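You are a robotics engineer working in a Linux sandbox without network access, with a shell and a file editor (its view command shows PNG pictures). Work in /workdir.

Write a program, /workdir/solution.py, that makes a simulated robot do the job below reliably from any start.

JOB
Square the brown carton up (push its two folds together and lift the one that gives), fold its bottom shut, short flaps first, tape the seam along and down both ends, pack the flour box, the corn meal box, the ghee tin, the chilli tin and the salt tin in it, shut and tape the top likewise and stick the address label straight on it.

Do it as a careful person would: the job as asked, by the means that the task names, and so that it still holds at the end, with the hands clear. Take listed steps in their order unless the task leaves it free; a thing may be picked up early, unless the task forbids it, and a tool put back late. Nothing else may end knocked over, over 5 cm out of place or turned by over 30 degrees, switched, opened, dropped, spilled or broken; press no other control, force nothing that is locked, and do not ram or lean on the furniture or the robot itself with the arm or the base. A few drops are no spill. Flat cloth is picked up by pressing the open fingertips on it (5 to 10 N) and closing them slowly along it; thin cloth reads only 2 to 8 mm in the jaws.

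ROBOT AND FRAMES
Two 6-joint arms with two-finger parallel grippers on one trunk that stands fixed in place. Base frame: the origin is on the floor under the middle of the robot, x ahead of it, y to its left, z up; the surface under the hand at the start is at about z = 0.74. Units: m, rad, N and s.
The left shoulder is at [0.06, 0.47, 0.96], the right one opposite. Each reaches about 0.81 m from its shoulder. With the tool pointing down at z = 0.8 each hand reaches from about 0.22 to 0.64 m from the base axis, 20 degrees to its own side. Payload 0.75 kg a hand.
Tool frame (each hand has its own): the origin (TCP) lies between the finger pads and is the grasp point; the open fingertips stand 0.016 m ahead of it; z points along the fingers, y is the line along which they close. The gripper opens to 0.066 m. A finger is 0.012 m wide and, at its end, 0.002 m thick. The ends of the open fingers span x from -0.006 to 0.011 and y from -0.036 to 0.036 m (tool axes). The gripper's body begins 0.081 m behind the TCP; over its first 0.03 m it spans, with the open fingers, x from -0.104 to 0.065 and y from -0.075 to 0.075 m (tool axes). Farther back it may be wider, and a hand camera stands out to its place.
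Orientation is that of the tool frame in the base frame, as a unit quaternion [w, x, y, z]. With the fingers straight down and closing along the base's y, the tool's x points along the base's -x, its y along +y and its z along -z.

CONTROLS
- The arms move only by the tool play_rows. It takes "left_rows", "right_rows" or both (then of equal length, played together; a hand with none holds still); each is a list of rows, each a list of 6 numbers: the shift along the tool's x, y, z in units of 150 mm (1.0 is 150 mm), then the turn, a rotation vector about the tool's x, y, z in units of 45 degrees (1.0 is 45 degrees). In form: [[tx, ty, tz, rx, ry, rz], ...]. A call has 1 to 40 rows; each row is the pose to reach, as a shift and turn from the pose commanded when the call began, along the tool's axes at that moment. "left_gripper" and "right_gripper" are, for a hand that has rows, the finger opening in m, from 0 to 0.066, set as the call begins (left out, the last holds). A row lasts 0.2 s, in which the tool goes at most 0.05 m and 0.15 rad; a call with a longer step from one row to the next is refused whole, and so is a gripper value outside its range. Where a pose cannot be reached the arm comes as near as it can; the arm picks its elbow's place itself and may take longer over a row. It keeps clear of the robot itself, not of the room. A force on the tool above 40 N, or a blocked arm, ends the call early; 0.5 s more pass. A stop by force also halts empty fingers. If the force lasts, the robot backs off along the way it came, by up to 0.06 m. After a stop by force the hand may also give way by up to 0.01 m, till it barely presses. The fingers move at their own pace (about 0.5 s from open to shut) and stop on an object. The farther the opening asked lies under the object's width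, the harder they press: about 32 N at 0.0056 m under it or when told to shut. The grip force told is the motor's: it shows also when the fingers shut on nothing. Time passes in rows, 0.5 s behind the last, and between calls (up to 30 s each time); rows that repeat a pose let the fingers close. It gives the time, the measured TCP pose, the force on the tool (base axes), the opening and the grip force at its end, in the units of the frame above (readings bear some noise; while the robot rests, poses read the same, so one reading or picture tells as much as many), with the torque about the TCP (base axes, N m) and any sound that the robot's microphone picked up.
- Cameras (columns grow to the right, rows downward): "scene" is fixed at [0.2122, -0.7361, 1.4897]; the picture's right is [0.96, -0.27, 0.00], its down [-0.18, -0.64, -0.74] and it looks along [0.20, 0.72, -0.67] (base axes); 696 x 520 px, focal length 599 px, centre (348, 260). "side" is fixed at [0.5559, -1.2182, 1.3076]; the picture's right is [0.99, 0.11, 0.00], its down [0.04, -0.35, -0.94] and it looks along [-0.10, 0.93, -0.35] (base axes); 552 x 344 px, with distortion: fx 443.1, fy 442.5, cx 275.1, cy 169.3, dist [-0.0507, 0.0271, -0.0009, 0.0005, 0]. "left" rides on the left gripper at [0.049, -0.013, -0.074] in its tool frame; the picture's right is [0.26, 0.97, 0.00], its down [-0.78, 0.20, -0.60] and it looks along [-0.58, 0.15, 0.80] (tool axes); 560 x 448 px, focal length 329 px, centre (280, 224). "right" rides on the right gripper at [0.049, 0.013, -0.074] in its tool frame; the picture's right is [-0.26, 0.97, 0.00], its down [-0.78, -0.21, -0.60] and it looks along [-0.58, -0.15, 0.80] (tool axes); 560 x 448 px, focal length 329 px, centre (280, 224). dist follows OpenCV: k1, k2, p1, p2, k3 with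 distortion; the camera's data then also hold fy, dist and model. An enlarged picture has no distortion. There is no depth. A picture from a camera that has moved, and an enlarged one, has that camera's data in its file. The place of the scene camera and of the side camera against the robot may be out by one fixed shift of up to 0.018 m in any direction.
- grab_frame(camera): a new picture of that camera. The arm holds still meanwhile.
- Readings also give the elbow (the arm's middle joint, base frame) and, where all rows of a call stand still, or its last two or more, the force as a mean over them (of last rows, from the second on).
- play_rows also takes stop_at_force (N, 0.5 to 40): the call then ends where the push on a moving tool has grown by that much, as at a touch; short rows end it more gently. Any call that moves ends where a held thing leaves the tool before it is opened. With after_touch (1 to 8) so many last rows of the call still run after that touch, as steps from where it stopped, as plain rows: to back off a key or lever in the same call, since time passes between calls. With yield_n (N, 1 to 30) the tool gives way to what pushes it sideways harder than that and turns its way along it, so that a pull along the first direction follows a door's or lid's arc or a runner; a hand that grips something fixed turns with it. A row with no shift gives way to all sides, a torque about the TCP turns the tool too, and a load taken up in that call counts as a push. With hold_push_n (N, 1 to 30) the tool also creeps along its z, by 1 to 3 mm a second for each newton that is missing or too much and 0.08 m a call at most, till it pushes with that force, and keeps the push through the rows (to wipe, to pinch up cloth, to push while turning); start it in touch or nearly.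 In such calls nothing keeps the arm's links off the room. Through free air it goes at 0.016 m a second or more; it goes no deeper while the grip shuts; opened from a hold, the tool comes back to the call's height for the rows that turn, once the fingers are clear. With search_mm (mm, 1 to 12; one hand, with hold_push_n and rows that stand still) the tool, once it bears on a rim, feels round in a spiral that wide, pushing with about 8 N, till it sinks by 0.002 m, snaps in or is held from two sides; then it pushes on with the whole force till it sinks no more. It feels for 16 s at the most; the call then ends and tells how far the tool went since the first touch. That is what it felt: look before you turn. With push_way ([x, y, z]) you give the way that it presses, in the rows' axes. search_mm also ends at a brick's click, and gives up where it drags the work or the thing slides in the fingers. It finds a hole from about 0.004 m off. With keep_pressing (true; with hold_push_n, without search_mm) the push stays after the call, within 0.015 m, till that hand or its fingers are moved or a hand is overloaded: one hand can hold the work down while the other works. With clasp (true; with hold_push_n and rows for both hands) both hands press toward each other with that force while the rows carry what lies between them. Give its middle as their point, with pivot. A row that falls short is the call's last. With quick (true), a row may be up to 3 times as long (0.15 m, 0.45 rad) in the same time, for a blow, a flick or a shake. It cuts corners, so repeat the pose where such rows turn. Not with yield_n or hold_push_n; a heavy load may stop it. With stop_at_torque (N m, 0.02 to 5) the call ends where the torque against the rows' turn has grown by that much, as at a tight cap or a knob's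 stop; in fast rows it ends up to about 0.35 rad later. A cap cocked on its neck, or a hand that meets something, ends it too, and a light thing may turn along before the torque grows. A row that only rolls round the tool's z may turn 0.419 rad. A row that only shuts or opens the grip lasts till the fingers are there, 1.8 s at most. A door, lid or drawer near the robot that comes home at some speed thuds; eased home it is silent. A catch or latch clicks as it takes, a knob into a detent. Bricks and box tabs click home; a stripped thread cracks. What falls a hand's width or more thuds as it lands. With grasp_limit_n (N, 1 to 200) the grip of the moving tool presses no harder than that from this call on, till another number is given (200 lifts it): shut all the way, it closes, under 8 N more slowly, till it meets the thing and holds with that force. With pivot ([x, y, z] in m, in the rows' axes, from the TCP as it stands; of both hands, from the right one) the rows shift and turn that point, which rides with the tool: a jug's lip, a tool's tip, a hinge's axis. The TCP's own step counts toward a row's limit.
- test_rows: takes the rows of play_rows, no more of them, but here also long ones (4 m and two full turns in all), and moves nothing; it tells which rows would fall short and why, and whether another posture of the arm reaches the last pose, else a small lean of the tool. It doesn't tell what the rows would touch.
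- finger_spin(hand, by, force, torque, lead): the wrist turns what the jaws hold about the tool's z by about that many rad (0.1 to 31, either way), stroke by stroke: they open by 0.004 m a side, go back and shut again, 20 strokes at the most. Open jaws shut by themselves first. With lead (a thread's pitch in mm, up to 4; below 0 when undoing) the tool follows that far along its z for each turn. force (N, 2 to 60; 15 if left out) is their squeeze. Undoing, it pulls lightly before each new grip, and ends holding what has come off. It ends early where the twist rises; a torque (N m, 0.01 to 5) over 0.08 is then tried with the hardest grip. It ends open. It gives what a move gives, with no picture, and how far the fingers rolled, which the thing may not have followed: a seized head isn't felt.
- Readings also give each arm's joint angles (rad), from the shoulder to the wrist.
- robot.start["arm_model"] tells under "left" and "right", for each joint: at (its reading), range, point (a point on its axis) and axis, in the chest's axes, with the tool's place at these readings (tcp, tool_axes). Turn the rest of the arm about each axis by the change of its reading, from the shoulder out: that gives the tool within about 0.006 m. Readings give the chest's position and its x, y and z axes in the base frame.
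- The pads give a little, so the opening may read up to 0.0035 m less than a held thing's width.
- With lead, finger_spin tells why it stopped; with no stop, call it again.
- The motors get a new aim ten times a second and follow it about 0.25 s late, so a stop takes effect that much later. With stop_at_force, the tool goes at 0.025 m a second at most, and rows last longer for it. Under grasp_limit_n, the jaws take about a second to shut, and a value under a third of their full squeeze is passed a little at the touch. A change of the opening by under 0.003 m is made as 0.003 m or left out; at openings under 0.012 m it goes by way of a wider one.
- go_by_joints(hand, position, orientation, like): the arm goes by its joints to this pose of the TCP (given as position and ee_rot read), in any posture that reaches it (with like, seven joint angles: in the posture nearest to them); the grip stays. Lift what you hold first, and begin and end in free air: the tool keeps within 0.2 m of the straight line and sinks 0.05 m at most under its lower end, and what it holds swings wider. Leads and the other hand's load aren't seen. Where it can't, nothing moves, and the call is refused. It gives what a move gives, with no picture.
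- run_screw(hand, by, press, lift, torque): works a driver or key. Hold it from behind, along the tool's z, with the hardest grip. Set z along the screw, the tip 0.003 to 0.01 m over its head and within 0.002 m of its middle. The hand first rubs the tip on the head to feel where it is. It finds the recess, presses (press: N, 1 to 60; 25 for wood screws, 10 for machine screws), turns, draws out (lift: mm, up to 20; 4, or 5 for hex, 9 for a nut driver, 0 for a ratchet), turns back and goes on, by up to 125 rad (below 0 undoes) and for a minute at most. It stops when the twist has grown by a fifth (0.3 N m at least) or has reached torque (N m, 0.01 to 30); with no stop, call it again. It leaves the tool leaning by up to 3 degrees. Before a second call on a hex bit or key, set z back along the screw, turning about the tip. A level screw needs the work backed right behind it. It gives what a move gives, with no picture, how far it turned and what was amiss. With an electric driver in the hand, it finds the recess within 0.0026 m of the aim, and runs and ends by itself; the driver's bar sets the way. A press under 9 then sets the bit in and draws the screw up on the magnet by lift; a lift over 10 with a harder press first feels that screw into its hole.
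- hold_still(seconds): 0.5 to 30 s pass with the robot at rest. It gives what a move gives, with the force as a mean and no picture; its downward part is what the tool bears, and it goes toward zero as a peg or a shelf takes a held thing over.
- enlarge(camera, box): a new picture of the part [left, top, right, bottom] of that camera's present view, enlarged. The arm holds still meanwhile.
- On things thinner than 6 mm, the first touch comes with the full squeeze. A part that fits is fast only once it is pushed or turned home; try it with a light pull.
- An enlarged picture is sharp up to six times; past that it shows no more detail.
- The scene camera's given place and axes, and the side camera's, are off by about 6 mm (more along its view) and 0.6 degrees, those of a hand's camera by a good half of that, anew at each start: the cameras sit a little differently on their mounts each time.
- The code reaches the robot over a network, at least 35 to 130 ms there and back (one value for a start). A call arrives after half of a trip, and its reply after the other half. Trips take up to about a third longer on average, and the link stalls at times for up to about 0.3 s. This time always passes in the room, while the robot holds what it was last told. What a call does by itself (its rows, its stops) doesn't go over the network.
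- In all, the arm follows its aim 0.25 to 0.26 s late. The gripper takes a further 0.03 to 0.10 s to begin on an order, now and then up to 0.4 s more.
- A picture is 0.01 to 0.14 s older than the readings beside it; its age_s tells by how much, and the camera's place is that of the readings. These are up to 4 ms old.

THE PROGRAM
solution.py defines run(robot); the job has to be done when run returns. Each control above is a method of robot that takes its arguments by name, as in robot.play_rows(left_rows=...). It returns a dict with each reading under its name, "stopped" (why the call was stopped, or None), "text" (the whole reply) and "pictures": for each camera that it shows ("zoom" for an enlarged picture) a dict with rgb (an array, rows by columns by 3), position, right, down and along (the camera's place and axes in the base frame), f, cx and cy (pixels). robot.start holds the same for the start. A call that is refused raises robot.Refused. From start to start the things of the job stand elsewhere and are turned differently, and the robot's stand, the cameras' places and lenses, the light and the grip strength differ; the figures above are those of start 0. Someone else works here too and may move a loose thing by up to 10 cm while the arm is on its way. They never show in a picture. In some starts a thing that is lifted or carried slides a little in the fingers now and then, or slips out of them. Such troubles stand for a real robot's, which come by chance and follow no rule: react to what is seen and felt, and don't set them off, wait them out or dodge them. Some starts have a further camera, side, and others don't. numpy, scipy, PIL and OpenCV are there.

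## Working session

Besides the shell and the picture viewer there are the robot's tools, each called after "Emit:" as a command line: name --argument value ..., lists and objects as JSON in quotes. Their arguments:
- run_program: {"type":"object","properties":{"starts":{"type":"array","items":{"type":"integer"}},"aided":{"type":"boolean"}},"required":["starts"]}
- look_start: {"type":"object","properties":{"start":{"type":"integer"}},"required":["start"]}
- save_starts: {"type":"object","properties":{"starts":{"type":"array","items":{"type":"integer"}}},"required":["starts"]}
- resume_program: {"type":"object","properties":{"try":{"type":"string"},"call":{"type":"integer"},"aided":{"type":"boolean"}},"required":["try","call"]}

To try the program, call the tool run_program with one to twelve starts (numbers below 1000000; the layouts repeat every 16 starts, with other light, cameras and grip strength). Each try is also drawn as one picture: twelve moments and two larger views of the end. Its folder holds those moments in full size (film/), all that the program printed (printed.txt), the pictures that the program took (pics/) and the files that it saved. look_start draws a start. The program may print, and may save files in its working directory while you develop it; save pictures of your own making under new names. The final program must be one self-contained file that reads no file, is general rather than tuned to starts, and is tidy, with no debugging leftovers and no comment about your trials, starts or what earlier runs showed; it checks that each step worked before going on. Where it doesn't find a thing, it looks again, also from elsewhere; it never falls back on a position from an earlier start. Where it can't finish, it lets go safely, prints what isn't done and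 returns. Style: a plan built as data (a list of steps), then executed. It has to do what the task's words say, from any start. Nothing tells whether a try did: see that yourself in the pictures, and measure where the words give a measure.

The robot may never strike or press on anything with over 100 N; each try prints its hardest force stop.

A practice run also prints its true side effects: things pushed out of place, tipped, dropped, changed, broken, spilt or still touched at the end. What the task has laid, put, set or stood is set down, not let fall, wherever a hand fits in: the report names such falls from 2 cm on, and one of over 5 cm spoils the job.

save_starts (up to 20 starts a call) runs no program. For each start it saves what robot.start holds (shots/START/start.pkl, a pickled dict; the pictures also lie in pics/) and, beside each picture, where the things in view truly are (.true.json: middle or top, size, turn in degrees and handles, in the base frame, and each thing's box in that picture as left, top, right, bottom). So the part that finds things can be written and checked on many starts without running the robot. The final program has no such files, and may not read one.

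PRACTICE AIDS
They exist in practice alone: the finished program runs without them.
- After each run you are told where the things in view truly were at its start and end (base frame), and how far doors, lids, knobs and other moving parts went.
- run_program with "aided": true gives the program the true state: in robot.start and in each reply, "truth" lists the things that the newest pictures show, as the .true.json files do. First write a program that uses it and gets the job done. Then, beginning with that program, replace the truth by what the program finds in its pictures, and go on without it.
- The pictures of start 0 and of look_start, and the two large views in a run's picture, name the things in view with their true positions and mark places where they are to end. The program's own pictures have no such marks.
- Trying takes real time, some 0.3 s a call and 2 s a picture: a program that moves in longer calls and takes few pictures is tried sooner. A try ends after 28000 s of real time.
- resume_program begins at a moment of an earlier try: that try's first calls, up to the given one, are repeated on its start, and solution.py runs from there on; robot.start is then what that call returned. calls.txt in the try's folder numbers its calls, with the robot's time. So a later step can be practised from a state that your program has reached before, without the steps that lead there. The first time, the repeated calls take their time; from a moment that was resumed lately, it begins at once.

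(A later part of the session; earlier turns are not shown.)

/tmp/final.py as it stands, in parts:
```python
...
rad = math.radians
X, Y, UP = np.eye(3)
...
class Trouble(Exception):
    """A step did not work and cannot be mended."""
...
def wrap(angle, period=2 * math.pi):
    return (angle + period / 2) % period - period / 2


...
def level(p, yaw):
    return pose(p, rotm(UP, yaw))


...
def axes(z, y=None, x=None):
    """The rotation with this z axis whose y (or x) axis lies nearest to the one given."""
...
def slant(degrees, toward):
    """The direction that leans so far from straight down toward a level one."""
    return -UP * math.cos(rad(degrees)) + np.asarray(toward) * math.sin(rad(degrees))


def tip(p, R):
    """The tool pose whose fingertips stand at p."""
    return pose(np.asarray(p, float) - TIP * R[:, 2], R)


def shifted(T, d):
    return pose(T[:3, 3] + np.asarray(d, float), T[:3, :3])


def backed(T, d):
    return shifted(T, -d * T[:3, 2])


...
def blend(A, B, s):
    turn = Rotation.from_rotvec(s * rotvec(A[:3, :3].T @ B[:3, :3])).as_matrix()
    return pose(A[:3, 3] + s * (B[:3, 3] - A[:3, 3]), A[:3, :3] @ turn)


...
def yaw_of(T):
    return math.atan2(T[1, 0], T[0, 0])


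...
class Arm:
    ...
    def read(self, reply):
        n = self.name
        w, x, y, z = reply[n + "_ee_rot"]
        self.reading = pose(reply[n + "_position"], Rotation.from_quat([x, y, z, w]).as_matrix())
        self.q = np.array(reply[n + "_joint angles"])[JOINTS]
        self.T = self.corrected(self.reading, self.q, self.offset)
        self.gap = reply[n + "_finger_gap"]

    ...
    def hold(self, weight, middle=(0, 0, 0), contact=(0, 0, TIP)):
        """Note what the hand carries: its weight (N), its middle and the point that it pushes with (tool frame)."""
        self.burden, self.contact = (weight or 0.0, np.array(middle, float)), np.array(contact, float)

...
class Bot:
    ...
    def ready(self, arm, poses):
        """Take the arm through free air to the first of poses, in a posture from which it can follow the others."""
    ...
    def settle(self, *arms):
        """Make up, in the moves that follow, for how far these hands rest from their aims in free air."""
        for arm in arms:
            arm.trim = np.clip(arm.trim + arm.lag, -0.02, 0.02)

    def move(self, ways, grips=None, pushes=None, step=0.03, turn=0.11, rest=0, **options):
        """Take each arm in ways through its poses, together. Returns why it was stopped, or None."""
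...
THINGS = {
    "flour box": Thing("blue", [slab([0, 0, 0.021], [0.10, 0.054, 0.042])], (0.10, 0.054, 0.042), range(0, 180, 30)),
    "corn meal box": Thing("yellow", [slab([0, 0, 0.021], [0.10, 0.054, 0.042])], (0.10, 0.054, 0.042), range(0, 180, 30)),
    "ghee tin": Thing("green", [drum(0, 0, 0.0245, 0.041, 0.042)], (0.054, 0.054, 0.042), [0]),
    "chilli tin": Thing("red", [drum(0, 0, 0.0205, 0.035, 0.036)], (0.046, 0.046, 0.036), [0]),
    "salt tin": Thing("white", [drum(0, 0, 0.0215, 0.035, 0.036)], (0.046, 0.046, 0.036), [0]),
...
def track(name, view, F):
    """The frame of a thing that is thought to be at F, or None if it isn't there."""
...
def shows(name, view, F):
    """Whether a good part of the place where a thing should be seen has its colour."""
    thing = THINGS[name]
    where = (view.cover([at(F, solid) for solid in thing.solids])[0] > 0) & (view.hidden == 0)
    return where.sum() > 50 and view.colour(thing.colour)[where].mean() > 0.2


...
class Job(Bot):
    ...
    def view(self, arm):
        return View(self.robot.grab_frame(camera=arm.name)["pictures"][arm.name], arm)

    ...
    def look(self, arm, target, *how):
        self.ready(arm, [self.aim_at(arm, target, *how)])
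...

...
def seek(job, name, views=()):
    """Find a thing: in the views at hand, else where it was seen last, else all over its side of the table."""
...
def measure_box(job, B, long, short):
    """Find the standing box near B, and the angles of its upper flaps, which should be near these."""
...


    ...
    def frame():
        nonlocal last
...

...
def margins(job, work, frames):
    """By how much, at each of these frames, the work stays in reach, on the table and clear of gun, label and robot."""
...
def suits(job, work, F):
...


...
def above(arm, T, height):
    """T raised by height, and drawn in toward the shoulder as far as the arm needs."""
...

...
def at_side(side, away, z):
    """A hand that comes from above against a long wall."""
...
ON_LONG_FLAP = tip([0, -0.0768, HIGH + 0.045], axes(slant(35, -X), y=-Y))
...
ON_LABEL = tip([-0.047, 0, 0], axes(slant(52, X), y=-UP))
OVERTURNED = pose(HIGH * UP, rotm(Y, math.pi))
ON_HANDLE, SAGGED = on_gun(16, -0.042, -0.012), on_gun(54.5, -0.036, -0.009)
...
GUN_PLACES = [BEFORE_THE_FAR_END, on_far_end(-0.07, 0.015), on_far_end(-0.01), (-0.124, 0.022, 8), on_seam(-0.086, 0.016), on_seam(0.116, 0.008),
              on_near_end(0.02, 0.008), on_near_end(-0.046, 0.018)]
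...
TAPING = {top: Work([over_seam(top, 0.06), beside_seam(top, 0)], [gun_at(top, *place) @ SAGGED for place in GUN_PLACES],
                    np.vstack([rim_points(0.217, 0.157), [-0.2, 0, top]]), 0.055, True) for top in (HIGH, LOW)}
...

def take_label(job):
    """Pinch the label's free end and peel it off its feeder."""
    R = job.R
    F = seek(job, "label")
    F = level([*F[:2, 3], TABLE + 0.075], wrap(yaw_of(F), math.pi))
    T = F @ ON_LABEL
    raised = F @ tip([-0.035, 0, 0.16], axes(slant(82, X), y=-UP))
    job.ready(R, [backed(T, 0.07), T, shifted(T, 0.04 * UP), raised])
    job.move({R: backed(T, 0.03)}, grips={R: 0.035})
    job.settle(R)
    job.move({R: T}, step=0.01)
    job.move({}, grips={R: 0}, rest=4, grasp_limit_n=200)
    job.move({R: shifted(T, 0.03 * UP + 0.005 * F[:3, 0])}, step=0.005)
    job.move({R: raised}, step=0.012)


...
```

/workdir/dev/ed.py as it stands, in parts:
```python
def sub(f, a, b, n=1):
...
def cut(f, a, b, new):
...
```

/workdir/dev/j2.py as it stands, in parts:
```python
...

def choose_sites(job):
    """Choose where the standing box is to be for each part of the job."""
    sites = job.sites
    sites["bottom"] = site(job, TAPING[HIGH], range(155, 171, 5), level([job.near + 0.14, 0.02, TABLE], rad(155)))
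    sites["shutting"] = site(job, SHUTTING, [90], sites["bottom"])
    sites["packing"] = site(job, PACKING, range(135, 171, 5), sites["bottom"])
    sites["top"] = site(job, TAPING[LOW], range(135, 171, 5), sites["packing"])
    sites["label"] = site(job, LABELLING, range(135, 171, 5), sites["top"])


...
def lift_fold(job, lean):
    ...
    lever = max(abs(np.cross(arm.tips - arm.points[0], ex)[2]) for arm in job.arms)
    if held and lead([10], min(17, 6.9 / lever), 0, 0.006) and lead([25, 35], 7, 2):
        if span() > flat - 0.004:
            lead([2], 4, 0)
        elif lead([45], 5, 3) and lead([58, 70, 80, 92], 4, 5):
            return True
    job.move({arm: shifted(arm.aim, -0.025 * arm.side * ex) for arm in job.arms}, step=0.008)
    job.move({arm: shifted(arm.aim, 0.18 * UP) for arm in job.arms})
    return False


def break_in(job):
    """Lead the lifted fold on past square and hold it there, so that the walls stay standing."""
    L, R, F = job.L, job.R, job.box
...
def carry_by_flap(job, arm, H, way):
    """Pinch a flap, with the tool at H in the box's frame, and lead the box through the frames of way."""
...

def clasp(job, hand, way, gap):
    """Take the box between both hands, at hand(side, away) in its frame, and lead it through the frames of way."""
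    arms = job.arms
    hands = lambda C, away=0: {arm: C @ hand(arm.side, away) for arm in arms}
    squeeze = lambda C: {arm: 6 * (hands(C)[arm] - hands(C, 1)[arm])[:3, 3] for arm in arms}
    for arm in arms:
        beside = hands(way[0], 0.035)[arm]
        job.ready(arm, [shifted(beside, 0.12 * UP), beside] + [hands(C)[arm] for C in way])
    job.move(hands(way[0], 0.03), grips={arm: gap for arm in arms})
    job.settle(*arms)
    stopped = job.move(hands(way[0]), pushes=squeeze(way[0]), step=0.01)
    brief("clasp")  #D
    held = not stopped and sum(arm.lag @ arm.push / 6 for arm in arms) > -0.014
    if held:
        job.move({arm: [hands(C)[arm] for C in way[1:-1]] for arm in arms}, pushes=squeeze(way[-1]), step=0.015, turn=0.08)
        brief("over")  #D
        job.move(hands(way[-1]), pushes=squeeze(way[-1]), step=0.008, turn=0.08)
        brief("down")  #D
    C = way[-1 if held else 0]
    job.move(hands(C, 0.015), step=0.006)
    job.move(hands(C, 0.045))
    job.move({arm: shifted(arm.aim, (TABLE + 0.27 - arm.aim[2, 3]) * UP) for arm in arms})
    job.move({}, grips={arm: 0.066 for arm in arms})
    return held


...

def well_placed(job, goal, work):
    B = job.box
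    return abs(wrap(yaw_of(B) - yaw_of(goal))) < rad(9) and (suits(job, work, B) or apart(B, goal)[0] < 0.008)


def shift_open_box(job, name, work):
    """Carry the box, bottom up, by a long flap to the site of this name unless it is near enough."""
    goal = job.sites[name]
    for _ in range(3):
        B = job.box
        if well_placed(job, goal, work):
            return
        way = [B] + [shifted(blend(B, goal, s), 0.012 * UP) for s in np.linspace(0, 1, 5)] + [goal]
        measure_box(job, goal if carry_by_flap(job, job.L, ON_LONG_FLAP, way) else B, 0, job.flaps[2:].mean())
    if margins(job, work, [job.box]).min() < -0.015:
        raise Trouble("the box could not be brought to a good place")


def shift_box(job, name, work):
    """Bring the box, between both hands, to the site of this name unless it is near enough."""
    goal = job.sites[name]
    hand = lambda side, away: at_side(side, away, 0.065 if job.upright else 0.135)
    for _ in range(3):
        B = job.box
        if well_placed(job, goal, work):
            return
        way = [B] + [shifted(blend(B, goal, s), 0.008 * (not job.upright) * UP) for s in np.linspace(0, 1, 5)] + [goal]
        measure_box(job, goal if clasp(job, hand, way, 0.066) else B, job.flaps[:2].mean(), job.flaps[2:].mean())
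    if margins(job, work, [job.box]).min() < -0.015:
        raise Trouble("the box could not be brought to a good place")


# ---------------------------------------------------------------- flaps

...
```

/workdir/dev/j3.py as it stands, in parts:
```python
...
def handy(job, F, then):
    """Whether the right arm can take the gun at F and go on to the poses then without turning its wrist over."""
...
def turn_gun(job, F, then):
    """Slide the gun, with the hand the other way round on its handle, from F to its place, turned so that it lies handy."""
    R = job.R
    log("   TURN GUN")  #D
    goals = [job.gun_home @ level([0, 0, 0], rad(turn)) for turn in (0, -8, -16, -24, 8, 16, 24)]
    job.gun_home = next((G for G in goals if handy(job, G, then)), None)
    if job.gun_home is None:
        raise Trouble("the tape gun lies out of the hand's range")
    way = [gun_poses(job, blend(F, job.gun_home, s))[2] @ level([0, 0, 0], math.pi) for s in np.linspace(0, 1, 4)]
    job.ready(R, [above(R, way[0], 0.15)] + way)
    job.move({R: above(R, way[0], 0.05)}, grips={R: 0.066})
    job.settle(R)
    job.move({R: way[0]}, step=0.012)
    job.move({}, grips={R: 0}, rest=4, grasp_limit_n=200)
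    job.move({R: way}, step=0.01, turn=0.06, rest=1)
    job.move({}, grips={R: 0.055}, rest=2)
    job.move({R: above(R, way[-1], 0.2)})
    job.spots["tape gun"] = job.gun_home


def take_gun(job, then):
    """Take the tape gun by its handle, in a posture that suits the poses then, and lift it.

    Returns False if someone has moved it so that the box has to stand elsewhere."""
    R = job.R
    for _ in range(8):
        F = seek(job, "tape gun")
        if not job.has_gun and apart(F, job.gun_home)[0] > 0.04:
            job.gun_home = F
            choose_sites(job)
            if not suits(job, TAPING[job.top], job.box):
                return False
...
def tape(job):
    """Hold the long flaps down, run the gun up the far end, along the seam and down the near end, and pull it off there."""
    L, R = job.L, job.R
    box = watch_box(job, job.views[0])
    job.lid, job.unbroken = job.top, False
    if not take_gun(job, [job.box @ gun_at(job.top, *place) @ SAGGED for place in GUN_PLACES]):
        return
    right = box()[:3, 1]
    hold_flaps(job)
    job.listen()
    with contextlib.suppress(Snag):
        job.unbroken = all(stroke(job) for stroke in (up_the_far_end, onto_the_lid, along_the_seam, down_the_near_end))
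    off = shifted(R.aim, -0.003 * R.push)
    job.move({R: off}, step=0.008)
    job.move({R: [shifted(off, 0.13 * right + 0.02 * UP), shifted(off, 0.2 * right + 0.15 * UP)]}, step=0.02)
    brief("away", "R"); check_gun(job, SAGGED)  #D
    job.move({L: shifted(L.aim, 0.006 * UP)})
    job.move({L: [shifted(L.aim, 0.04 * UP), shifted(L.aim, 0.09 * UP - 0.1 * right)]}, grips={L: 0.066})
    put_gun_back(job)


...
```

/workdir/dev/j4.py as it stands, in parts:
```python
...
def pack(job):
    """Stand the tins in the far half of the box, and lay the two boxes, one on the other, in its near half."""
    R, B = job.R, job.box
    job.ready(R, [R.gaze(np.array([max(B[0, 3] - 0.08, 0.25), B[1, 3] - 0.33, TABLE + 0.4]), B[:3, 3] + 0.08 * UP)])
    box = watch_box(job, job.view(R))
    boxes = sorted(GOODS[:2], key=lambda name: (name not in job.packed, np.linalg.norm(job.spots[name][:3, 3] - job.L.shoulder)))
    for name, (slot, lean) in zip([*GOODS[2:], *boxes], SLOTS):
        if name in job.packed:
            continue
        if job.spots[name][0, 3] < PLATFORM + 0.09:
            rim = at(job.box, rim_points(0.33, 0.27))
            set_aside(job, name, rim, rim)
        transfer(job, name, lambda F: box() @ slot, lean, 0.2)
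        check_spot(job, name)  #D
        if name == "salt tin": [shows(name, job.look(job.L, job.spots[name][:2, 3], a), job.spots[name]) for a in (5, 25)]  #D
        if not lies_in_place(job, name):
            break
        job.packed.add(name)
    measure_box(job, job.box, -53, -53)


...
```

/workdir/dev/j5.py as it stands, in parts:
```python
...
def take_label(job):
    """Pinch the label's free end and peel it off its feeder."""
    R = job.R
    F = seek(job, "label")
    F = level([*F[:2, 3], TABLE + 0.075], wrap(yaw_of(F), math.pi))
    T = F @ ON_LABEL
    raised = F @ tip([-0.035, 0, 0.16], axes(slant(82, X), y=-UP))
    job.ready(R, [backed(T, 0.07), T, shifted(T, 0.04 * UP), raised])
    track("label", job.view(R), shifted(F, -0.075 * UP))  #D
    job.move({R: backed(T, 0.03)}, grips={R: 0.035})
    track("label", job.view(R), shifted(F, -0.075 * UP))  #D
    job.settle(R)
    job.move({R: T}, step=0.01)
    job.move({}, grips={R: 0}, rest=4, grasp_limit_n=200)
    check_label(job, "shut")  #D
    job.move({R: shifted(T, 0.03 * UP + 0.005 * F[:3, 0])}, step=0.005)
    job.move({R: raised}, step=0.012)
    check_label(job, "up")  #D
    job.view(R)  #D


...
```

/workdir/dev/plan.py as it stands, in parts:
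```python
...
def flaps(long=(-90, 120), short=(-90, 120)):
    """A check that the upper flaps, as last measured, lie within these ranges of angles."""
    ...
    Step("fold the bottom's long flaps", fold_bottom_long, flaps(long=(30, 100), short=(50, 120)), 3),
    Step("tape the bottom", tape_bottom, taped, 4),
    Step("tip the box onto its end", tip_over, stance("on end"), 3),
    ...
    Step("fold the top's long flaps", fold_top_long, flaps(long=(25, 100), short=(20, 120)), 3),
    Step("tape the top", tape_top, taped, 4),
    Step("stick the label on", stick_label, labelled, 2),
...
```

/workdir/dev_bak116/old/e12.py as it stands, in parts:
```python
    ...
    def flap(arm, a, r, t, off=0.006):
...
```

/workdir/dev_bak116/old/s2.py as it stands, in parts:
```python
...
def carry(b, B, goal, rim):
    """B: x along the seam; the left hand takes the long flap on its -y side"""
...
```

```bash
cd /workdir/dev; python3 - <<'EOF'
exec(open('ed.py').read())
sub('j2.py', 'def clasp(job, hand, way, gap):', 'def clasp(job, hand, way, gap, force=6):')
sub('j2.py', 'squeeze = lambda C: {arm: 6 * (', 'squeeze = lambda C: {arm: force * (')
sub('j2.py', 'arm.lag @ arm.push / 6 for', 'arm.lag @ arm.push / force for')
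cut('j2.py', 'def well_placed(job, goal, work):', '# ---------------------------------------------------------------- flaps', '''def well_placed(job, goal, work):
    """Whether the box leaves room for the work, or nearly as much as it would at goal."""
    here, best = margins(job, work, [job.box, goal]).min(0)
    return here > min(best - 0.008, 0) and abs(wrap(yaw_of(job.box) - yaw_of(goal))) < rad(9)


def bring_to(job, name, work, rise, carry):
    """Bring the box to the site of this name unless it is near enough; carry leads it through frames this high over the table."""
    goal = job.sites[name]
    for _ in range(3):
        B = job.box
        if well_placed(job, goal, work):
            return
        way = [B] + [shifted(blend(B, goal, s), rise * UP) for s in np.linspace(0, 1, 5)] + [goal]
        measure_box(job, goal if carry(way) else B, job.flaps[:2].mean(), job.flaps[2:].mean())
    if margins(job, work, [job.box]).min() < -0.02:
        raise Trouble("the box could not be brought to a good place")


def shift_open_box(job, name, work):
    """Carry the box, bottom up, by a long flap."""
    bring_to(job, name, work, 0.012, lambda way: carry_by_flap(job, job.L, ON_LONG_FLAP, way))


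def shift_box(job, name, work):
    """Move the box between both hands; packed, it takes a firmer hold."""
    hand = lambda side, away: at_side(side, away, 0.065 if job.upright else 0.135)
    bring_to(job, name, work, 0 if job.upright else 0.008, lambda way: clasp(job, hand, way, 0.066, 13 if job.packed else 6))


''')
sub('j3.py', '''    Returns False if someone has moved it so that the box has to stand elsewhere."""''', '''    Returns False, without it, if it has been moved or had to be turned, since the box may then be in the way."""''')
sub('j3.py', '''            choose_sites(job)
            if not suits(job, TAPING[job.top], job.box):
                return False
        if not handy(job, F, then):
            turn_gun(job, F, then)
            continue
''', '''            return False
        if not handy(job, F, then):
            turn_gun(job, F, then)
            return False
''')
sub('j3.py', '''for place in GUN_PLACES]):
        return
''', '''for place in GUN_PLACES]):
        return choose_sites(job)
''')
sub('j3.py', '''    job.move({R: [shifted(off, 0.13 * right + 0.02 * UP), shifted(off, 0.2 * right + 0.15 * UP)]}, step=0.02)
''', '''    for _ in range(3):
        if not job.move({R: [shifted(off, 0.13 * right + 0.02 * UP), shifted(off, 0.2 * right + 0.15 * UP)]}, step=0.02):
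            break
''')
sub('plan.py', 'tape_bottom, taped, 4)', 'tape_bottom, taped, 5)')
sub('plan.py', 'tape_top, taped, 4)', 'tape_top, taped, 5)')
sub('j4.py', '''        if name == "salt tin": [shows(name, job.look(job.L, job.spots[name][:2, 3], a), job.spots[name]) for a in (5, 25)]  #D
''', '')
cut('j5.py', 'def take_label(job):', '    job.settle(R)', '''def reach_label(job):
    """Bring the right hand near the label's free end, and see that it is still there. Returns the label's frame."""
    R = job.R
    for _ in range(3):
        seen = seek(job, "label")
        F = level(seen[:3, 3] + THINGS["label"].size[2] * UP, wrap(yaw_of(seen), math.pi))
        job.ready(R, [backed(F @ ON_LABEL, 0.07), F @ ON_LABEL, shifted(F @ ON_LABEL, 0.04 * UP), F @ OVER_FEEDER])
        if track("label", job.view(R), seen) is not None:
            return F
        job.move({R: above(R, R.aim, 0.1)})
    raise Trouble("the label was lost from sight")


def take_label(job):
    """Pinch the label's free end and peel it off its feeder."""
    R, F = job.R, reach_label(job)
    T = F @ ON_LABEL
    job.move({R: backed(T, 0.03)}, grips={R: 0.035})
''')
sub('j5.py', 'job.move({R: raised}, step=0.012)', 'job.move({R: F @ OVER_FEEDER}, step=0.012)')
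sub('j5.py', '''    job.view(R)  #D
''', '')
sub('poses.py', '''OVERTURNED =''', '''OVER_FEEDER = tip([-0.035, 0, 0.16], axes(slant(82, X), y=-UP))
OVERTURNED =''')
EOF
sed -n 1,40p j5.py; ./fin /tmp/final.py; ./b; ./dr; grep -n "== 1[45]" /workdir/runs/117_start80/log.txt
```

```text
# ---------------------------------------------------------------- the label

def reach_label(job):
    """Bring the right hand near the label's free end, and see that it is still there. Returns the label's frame."""
    R = job.R
    for _ in range(3):
        seen = seek(job, "label")
        F = level(seen[:3, 3] + THINGS["label"].size[2] * UP, wrap(yaw_of(seen), math.pi))
        job.ready(R, [backed(F @ ON_LABEL, 0.07), F @ ON_LABEL, shifted(F @ ON_LABEL, 0.04 * UP), F @ OVER_FEEDER])
        if track("label", job.view(R), seen) is not None:
            return F
        job.move({R: above(R, R.aim, 0.1)})
    raise Trouble("the label was lost from sight")


def take_label(job):
    """Pinch the label's free end and peel it off its feeder."""
    R, F = job.R, reach_label(job)
    T = F @ ON_LABEL
    job.move({R: backed(T, 0.03)}, grips={R: 0.035})
    job.settle(R)
    job.move({R: T}, step=0.01)
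    job.move({}, grips={R: 0}, rest=4, grasp_limit_n=200)
    check_label(job, "shut")  #D
    job.move({R: shifted(T, 0.03 * UP + 0.005 * F[:3, 0])}, step=0.005)
    job.move({R: F @ OVER_FEEDER}, step=0.012)
    check_label(job, "up")  #D


def stick_label(job):
    """Lay the label on the lid, far end first, and press it on all over."""
    shift_box(job, "label", LABELLING)
    R, B = job.R, job.box
    job.park(job.L)
    take_label(job)
    job.ready(R, [B @ laying(50, 0.08), B @ laying(50), B @ laying(25), B @ laying(0)])
    job.move({R: B @ laying(50, 0.02)})
    job.settle(R)
2168 lines; longest 160 ; over 140: 10
undefined: []
unused top: [] twice: []
attrs never read: []
suspicious: []
start 0: 542 calls, 1201 s 4 == 16 park (call 540, 1194 s, 
start 1: 507 calls, 1132 s 0 == 16 park (call 505, 1124 s, 
start 2: 524 calls, 1174 s 2 == 16 park (call 522, 1166 s, 
start 3: 509 calls, 1141 s 0 == 16 park (call 507, 1134 s, 
start 4: 526 calls, 1177 s 2 == 16 park (call 524, 1170 s, 
start 5: 528 calls, 1174 s 2 == 16 park (call 526, 1166 s, 
start 6: 540 calls, 1213 s 4 == 16 park (call 538, 1205 s, 
start 7: 526 calls, 1191 s 2 == 16 park (call 524, 1183 s, 
start 8: 511 calls, 1156 s 0 == 16 park (call 509, 1148 s,     WALL? elbow pack/transfer/pick 12 [442,633,772]    WALL? elbow pack/transfer 9 [442,633,782]
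start 9: 526 calls, 1181 s 2 == 16 park (call 524, 1173 s, 
start 10: 544 calls, 1211 s 4 == 16 park (call 542, 1203 s, 
start 11: 510 calls, 1151 s 0 == 16 park (call 508, 1143 s, 
start 12: 539 calls, 1209 s 4 == 16 park (call 537, 1201 s, 
start 13: 541 calls, 1221 s 4 == 16 park (call 539, 1213 s, 
start 14: 527 calls, 1194 s 2 == 16 park (call 525, 1186 s, 
start 15: 528 calls, 1179 s 2 == 16 park (call 526, 1171 s, 
249:== 14 tape the top (call 553, 1128 s, view 93)
342:== 15 stick the label on (call 670, 1366 s, view 107)
```

```bash
cd /workdir/dev; cat > /tmp/force_turn.py <<'EOF'
_handy, _n = handy, [0]
def handy(job, F, then):
    _n[0] += 1
    return (_n[0] > 3 or F[0, 3] < 0.525) and _handy(job, F, then)
EOF
./b "$(cat /tmp/force_turn.py)"; python3 dry.py 11 14; grep -A8 "TURN GUN" /tmp/dry/log.txt | cut -c1-120
```

```text
start 11: 455 calls, 1035 s 0 == 16 park (call 453, 1027 s, 
start 14: 484 calls, 1112 s 2 == 16 park (call 482, 1104 s, 
   TURN GUN
   site [383,40] 155 [49,2,8,10,124,33,12,40]
   site [428,40] 90 [15,19,20,175,168,221,31]
   site [403,60] 135 [15,21,10,101,44,21,19]
   site [403,60] 155 [99,12,29,30,104,51,11,58]
   site [388,40] 165 [16,20,175,44,33,63]
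   measure bottom up [383,20] [155.  90.  90.  90.  90.   0.] 1.0 100 views 17
== 8 tip the box onto its end (call 128, 300 s, view 19)
   measure bottom up [383,40] [155.  90.  90.  90.  90.   0.] 1.0 100 views 19
```

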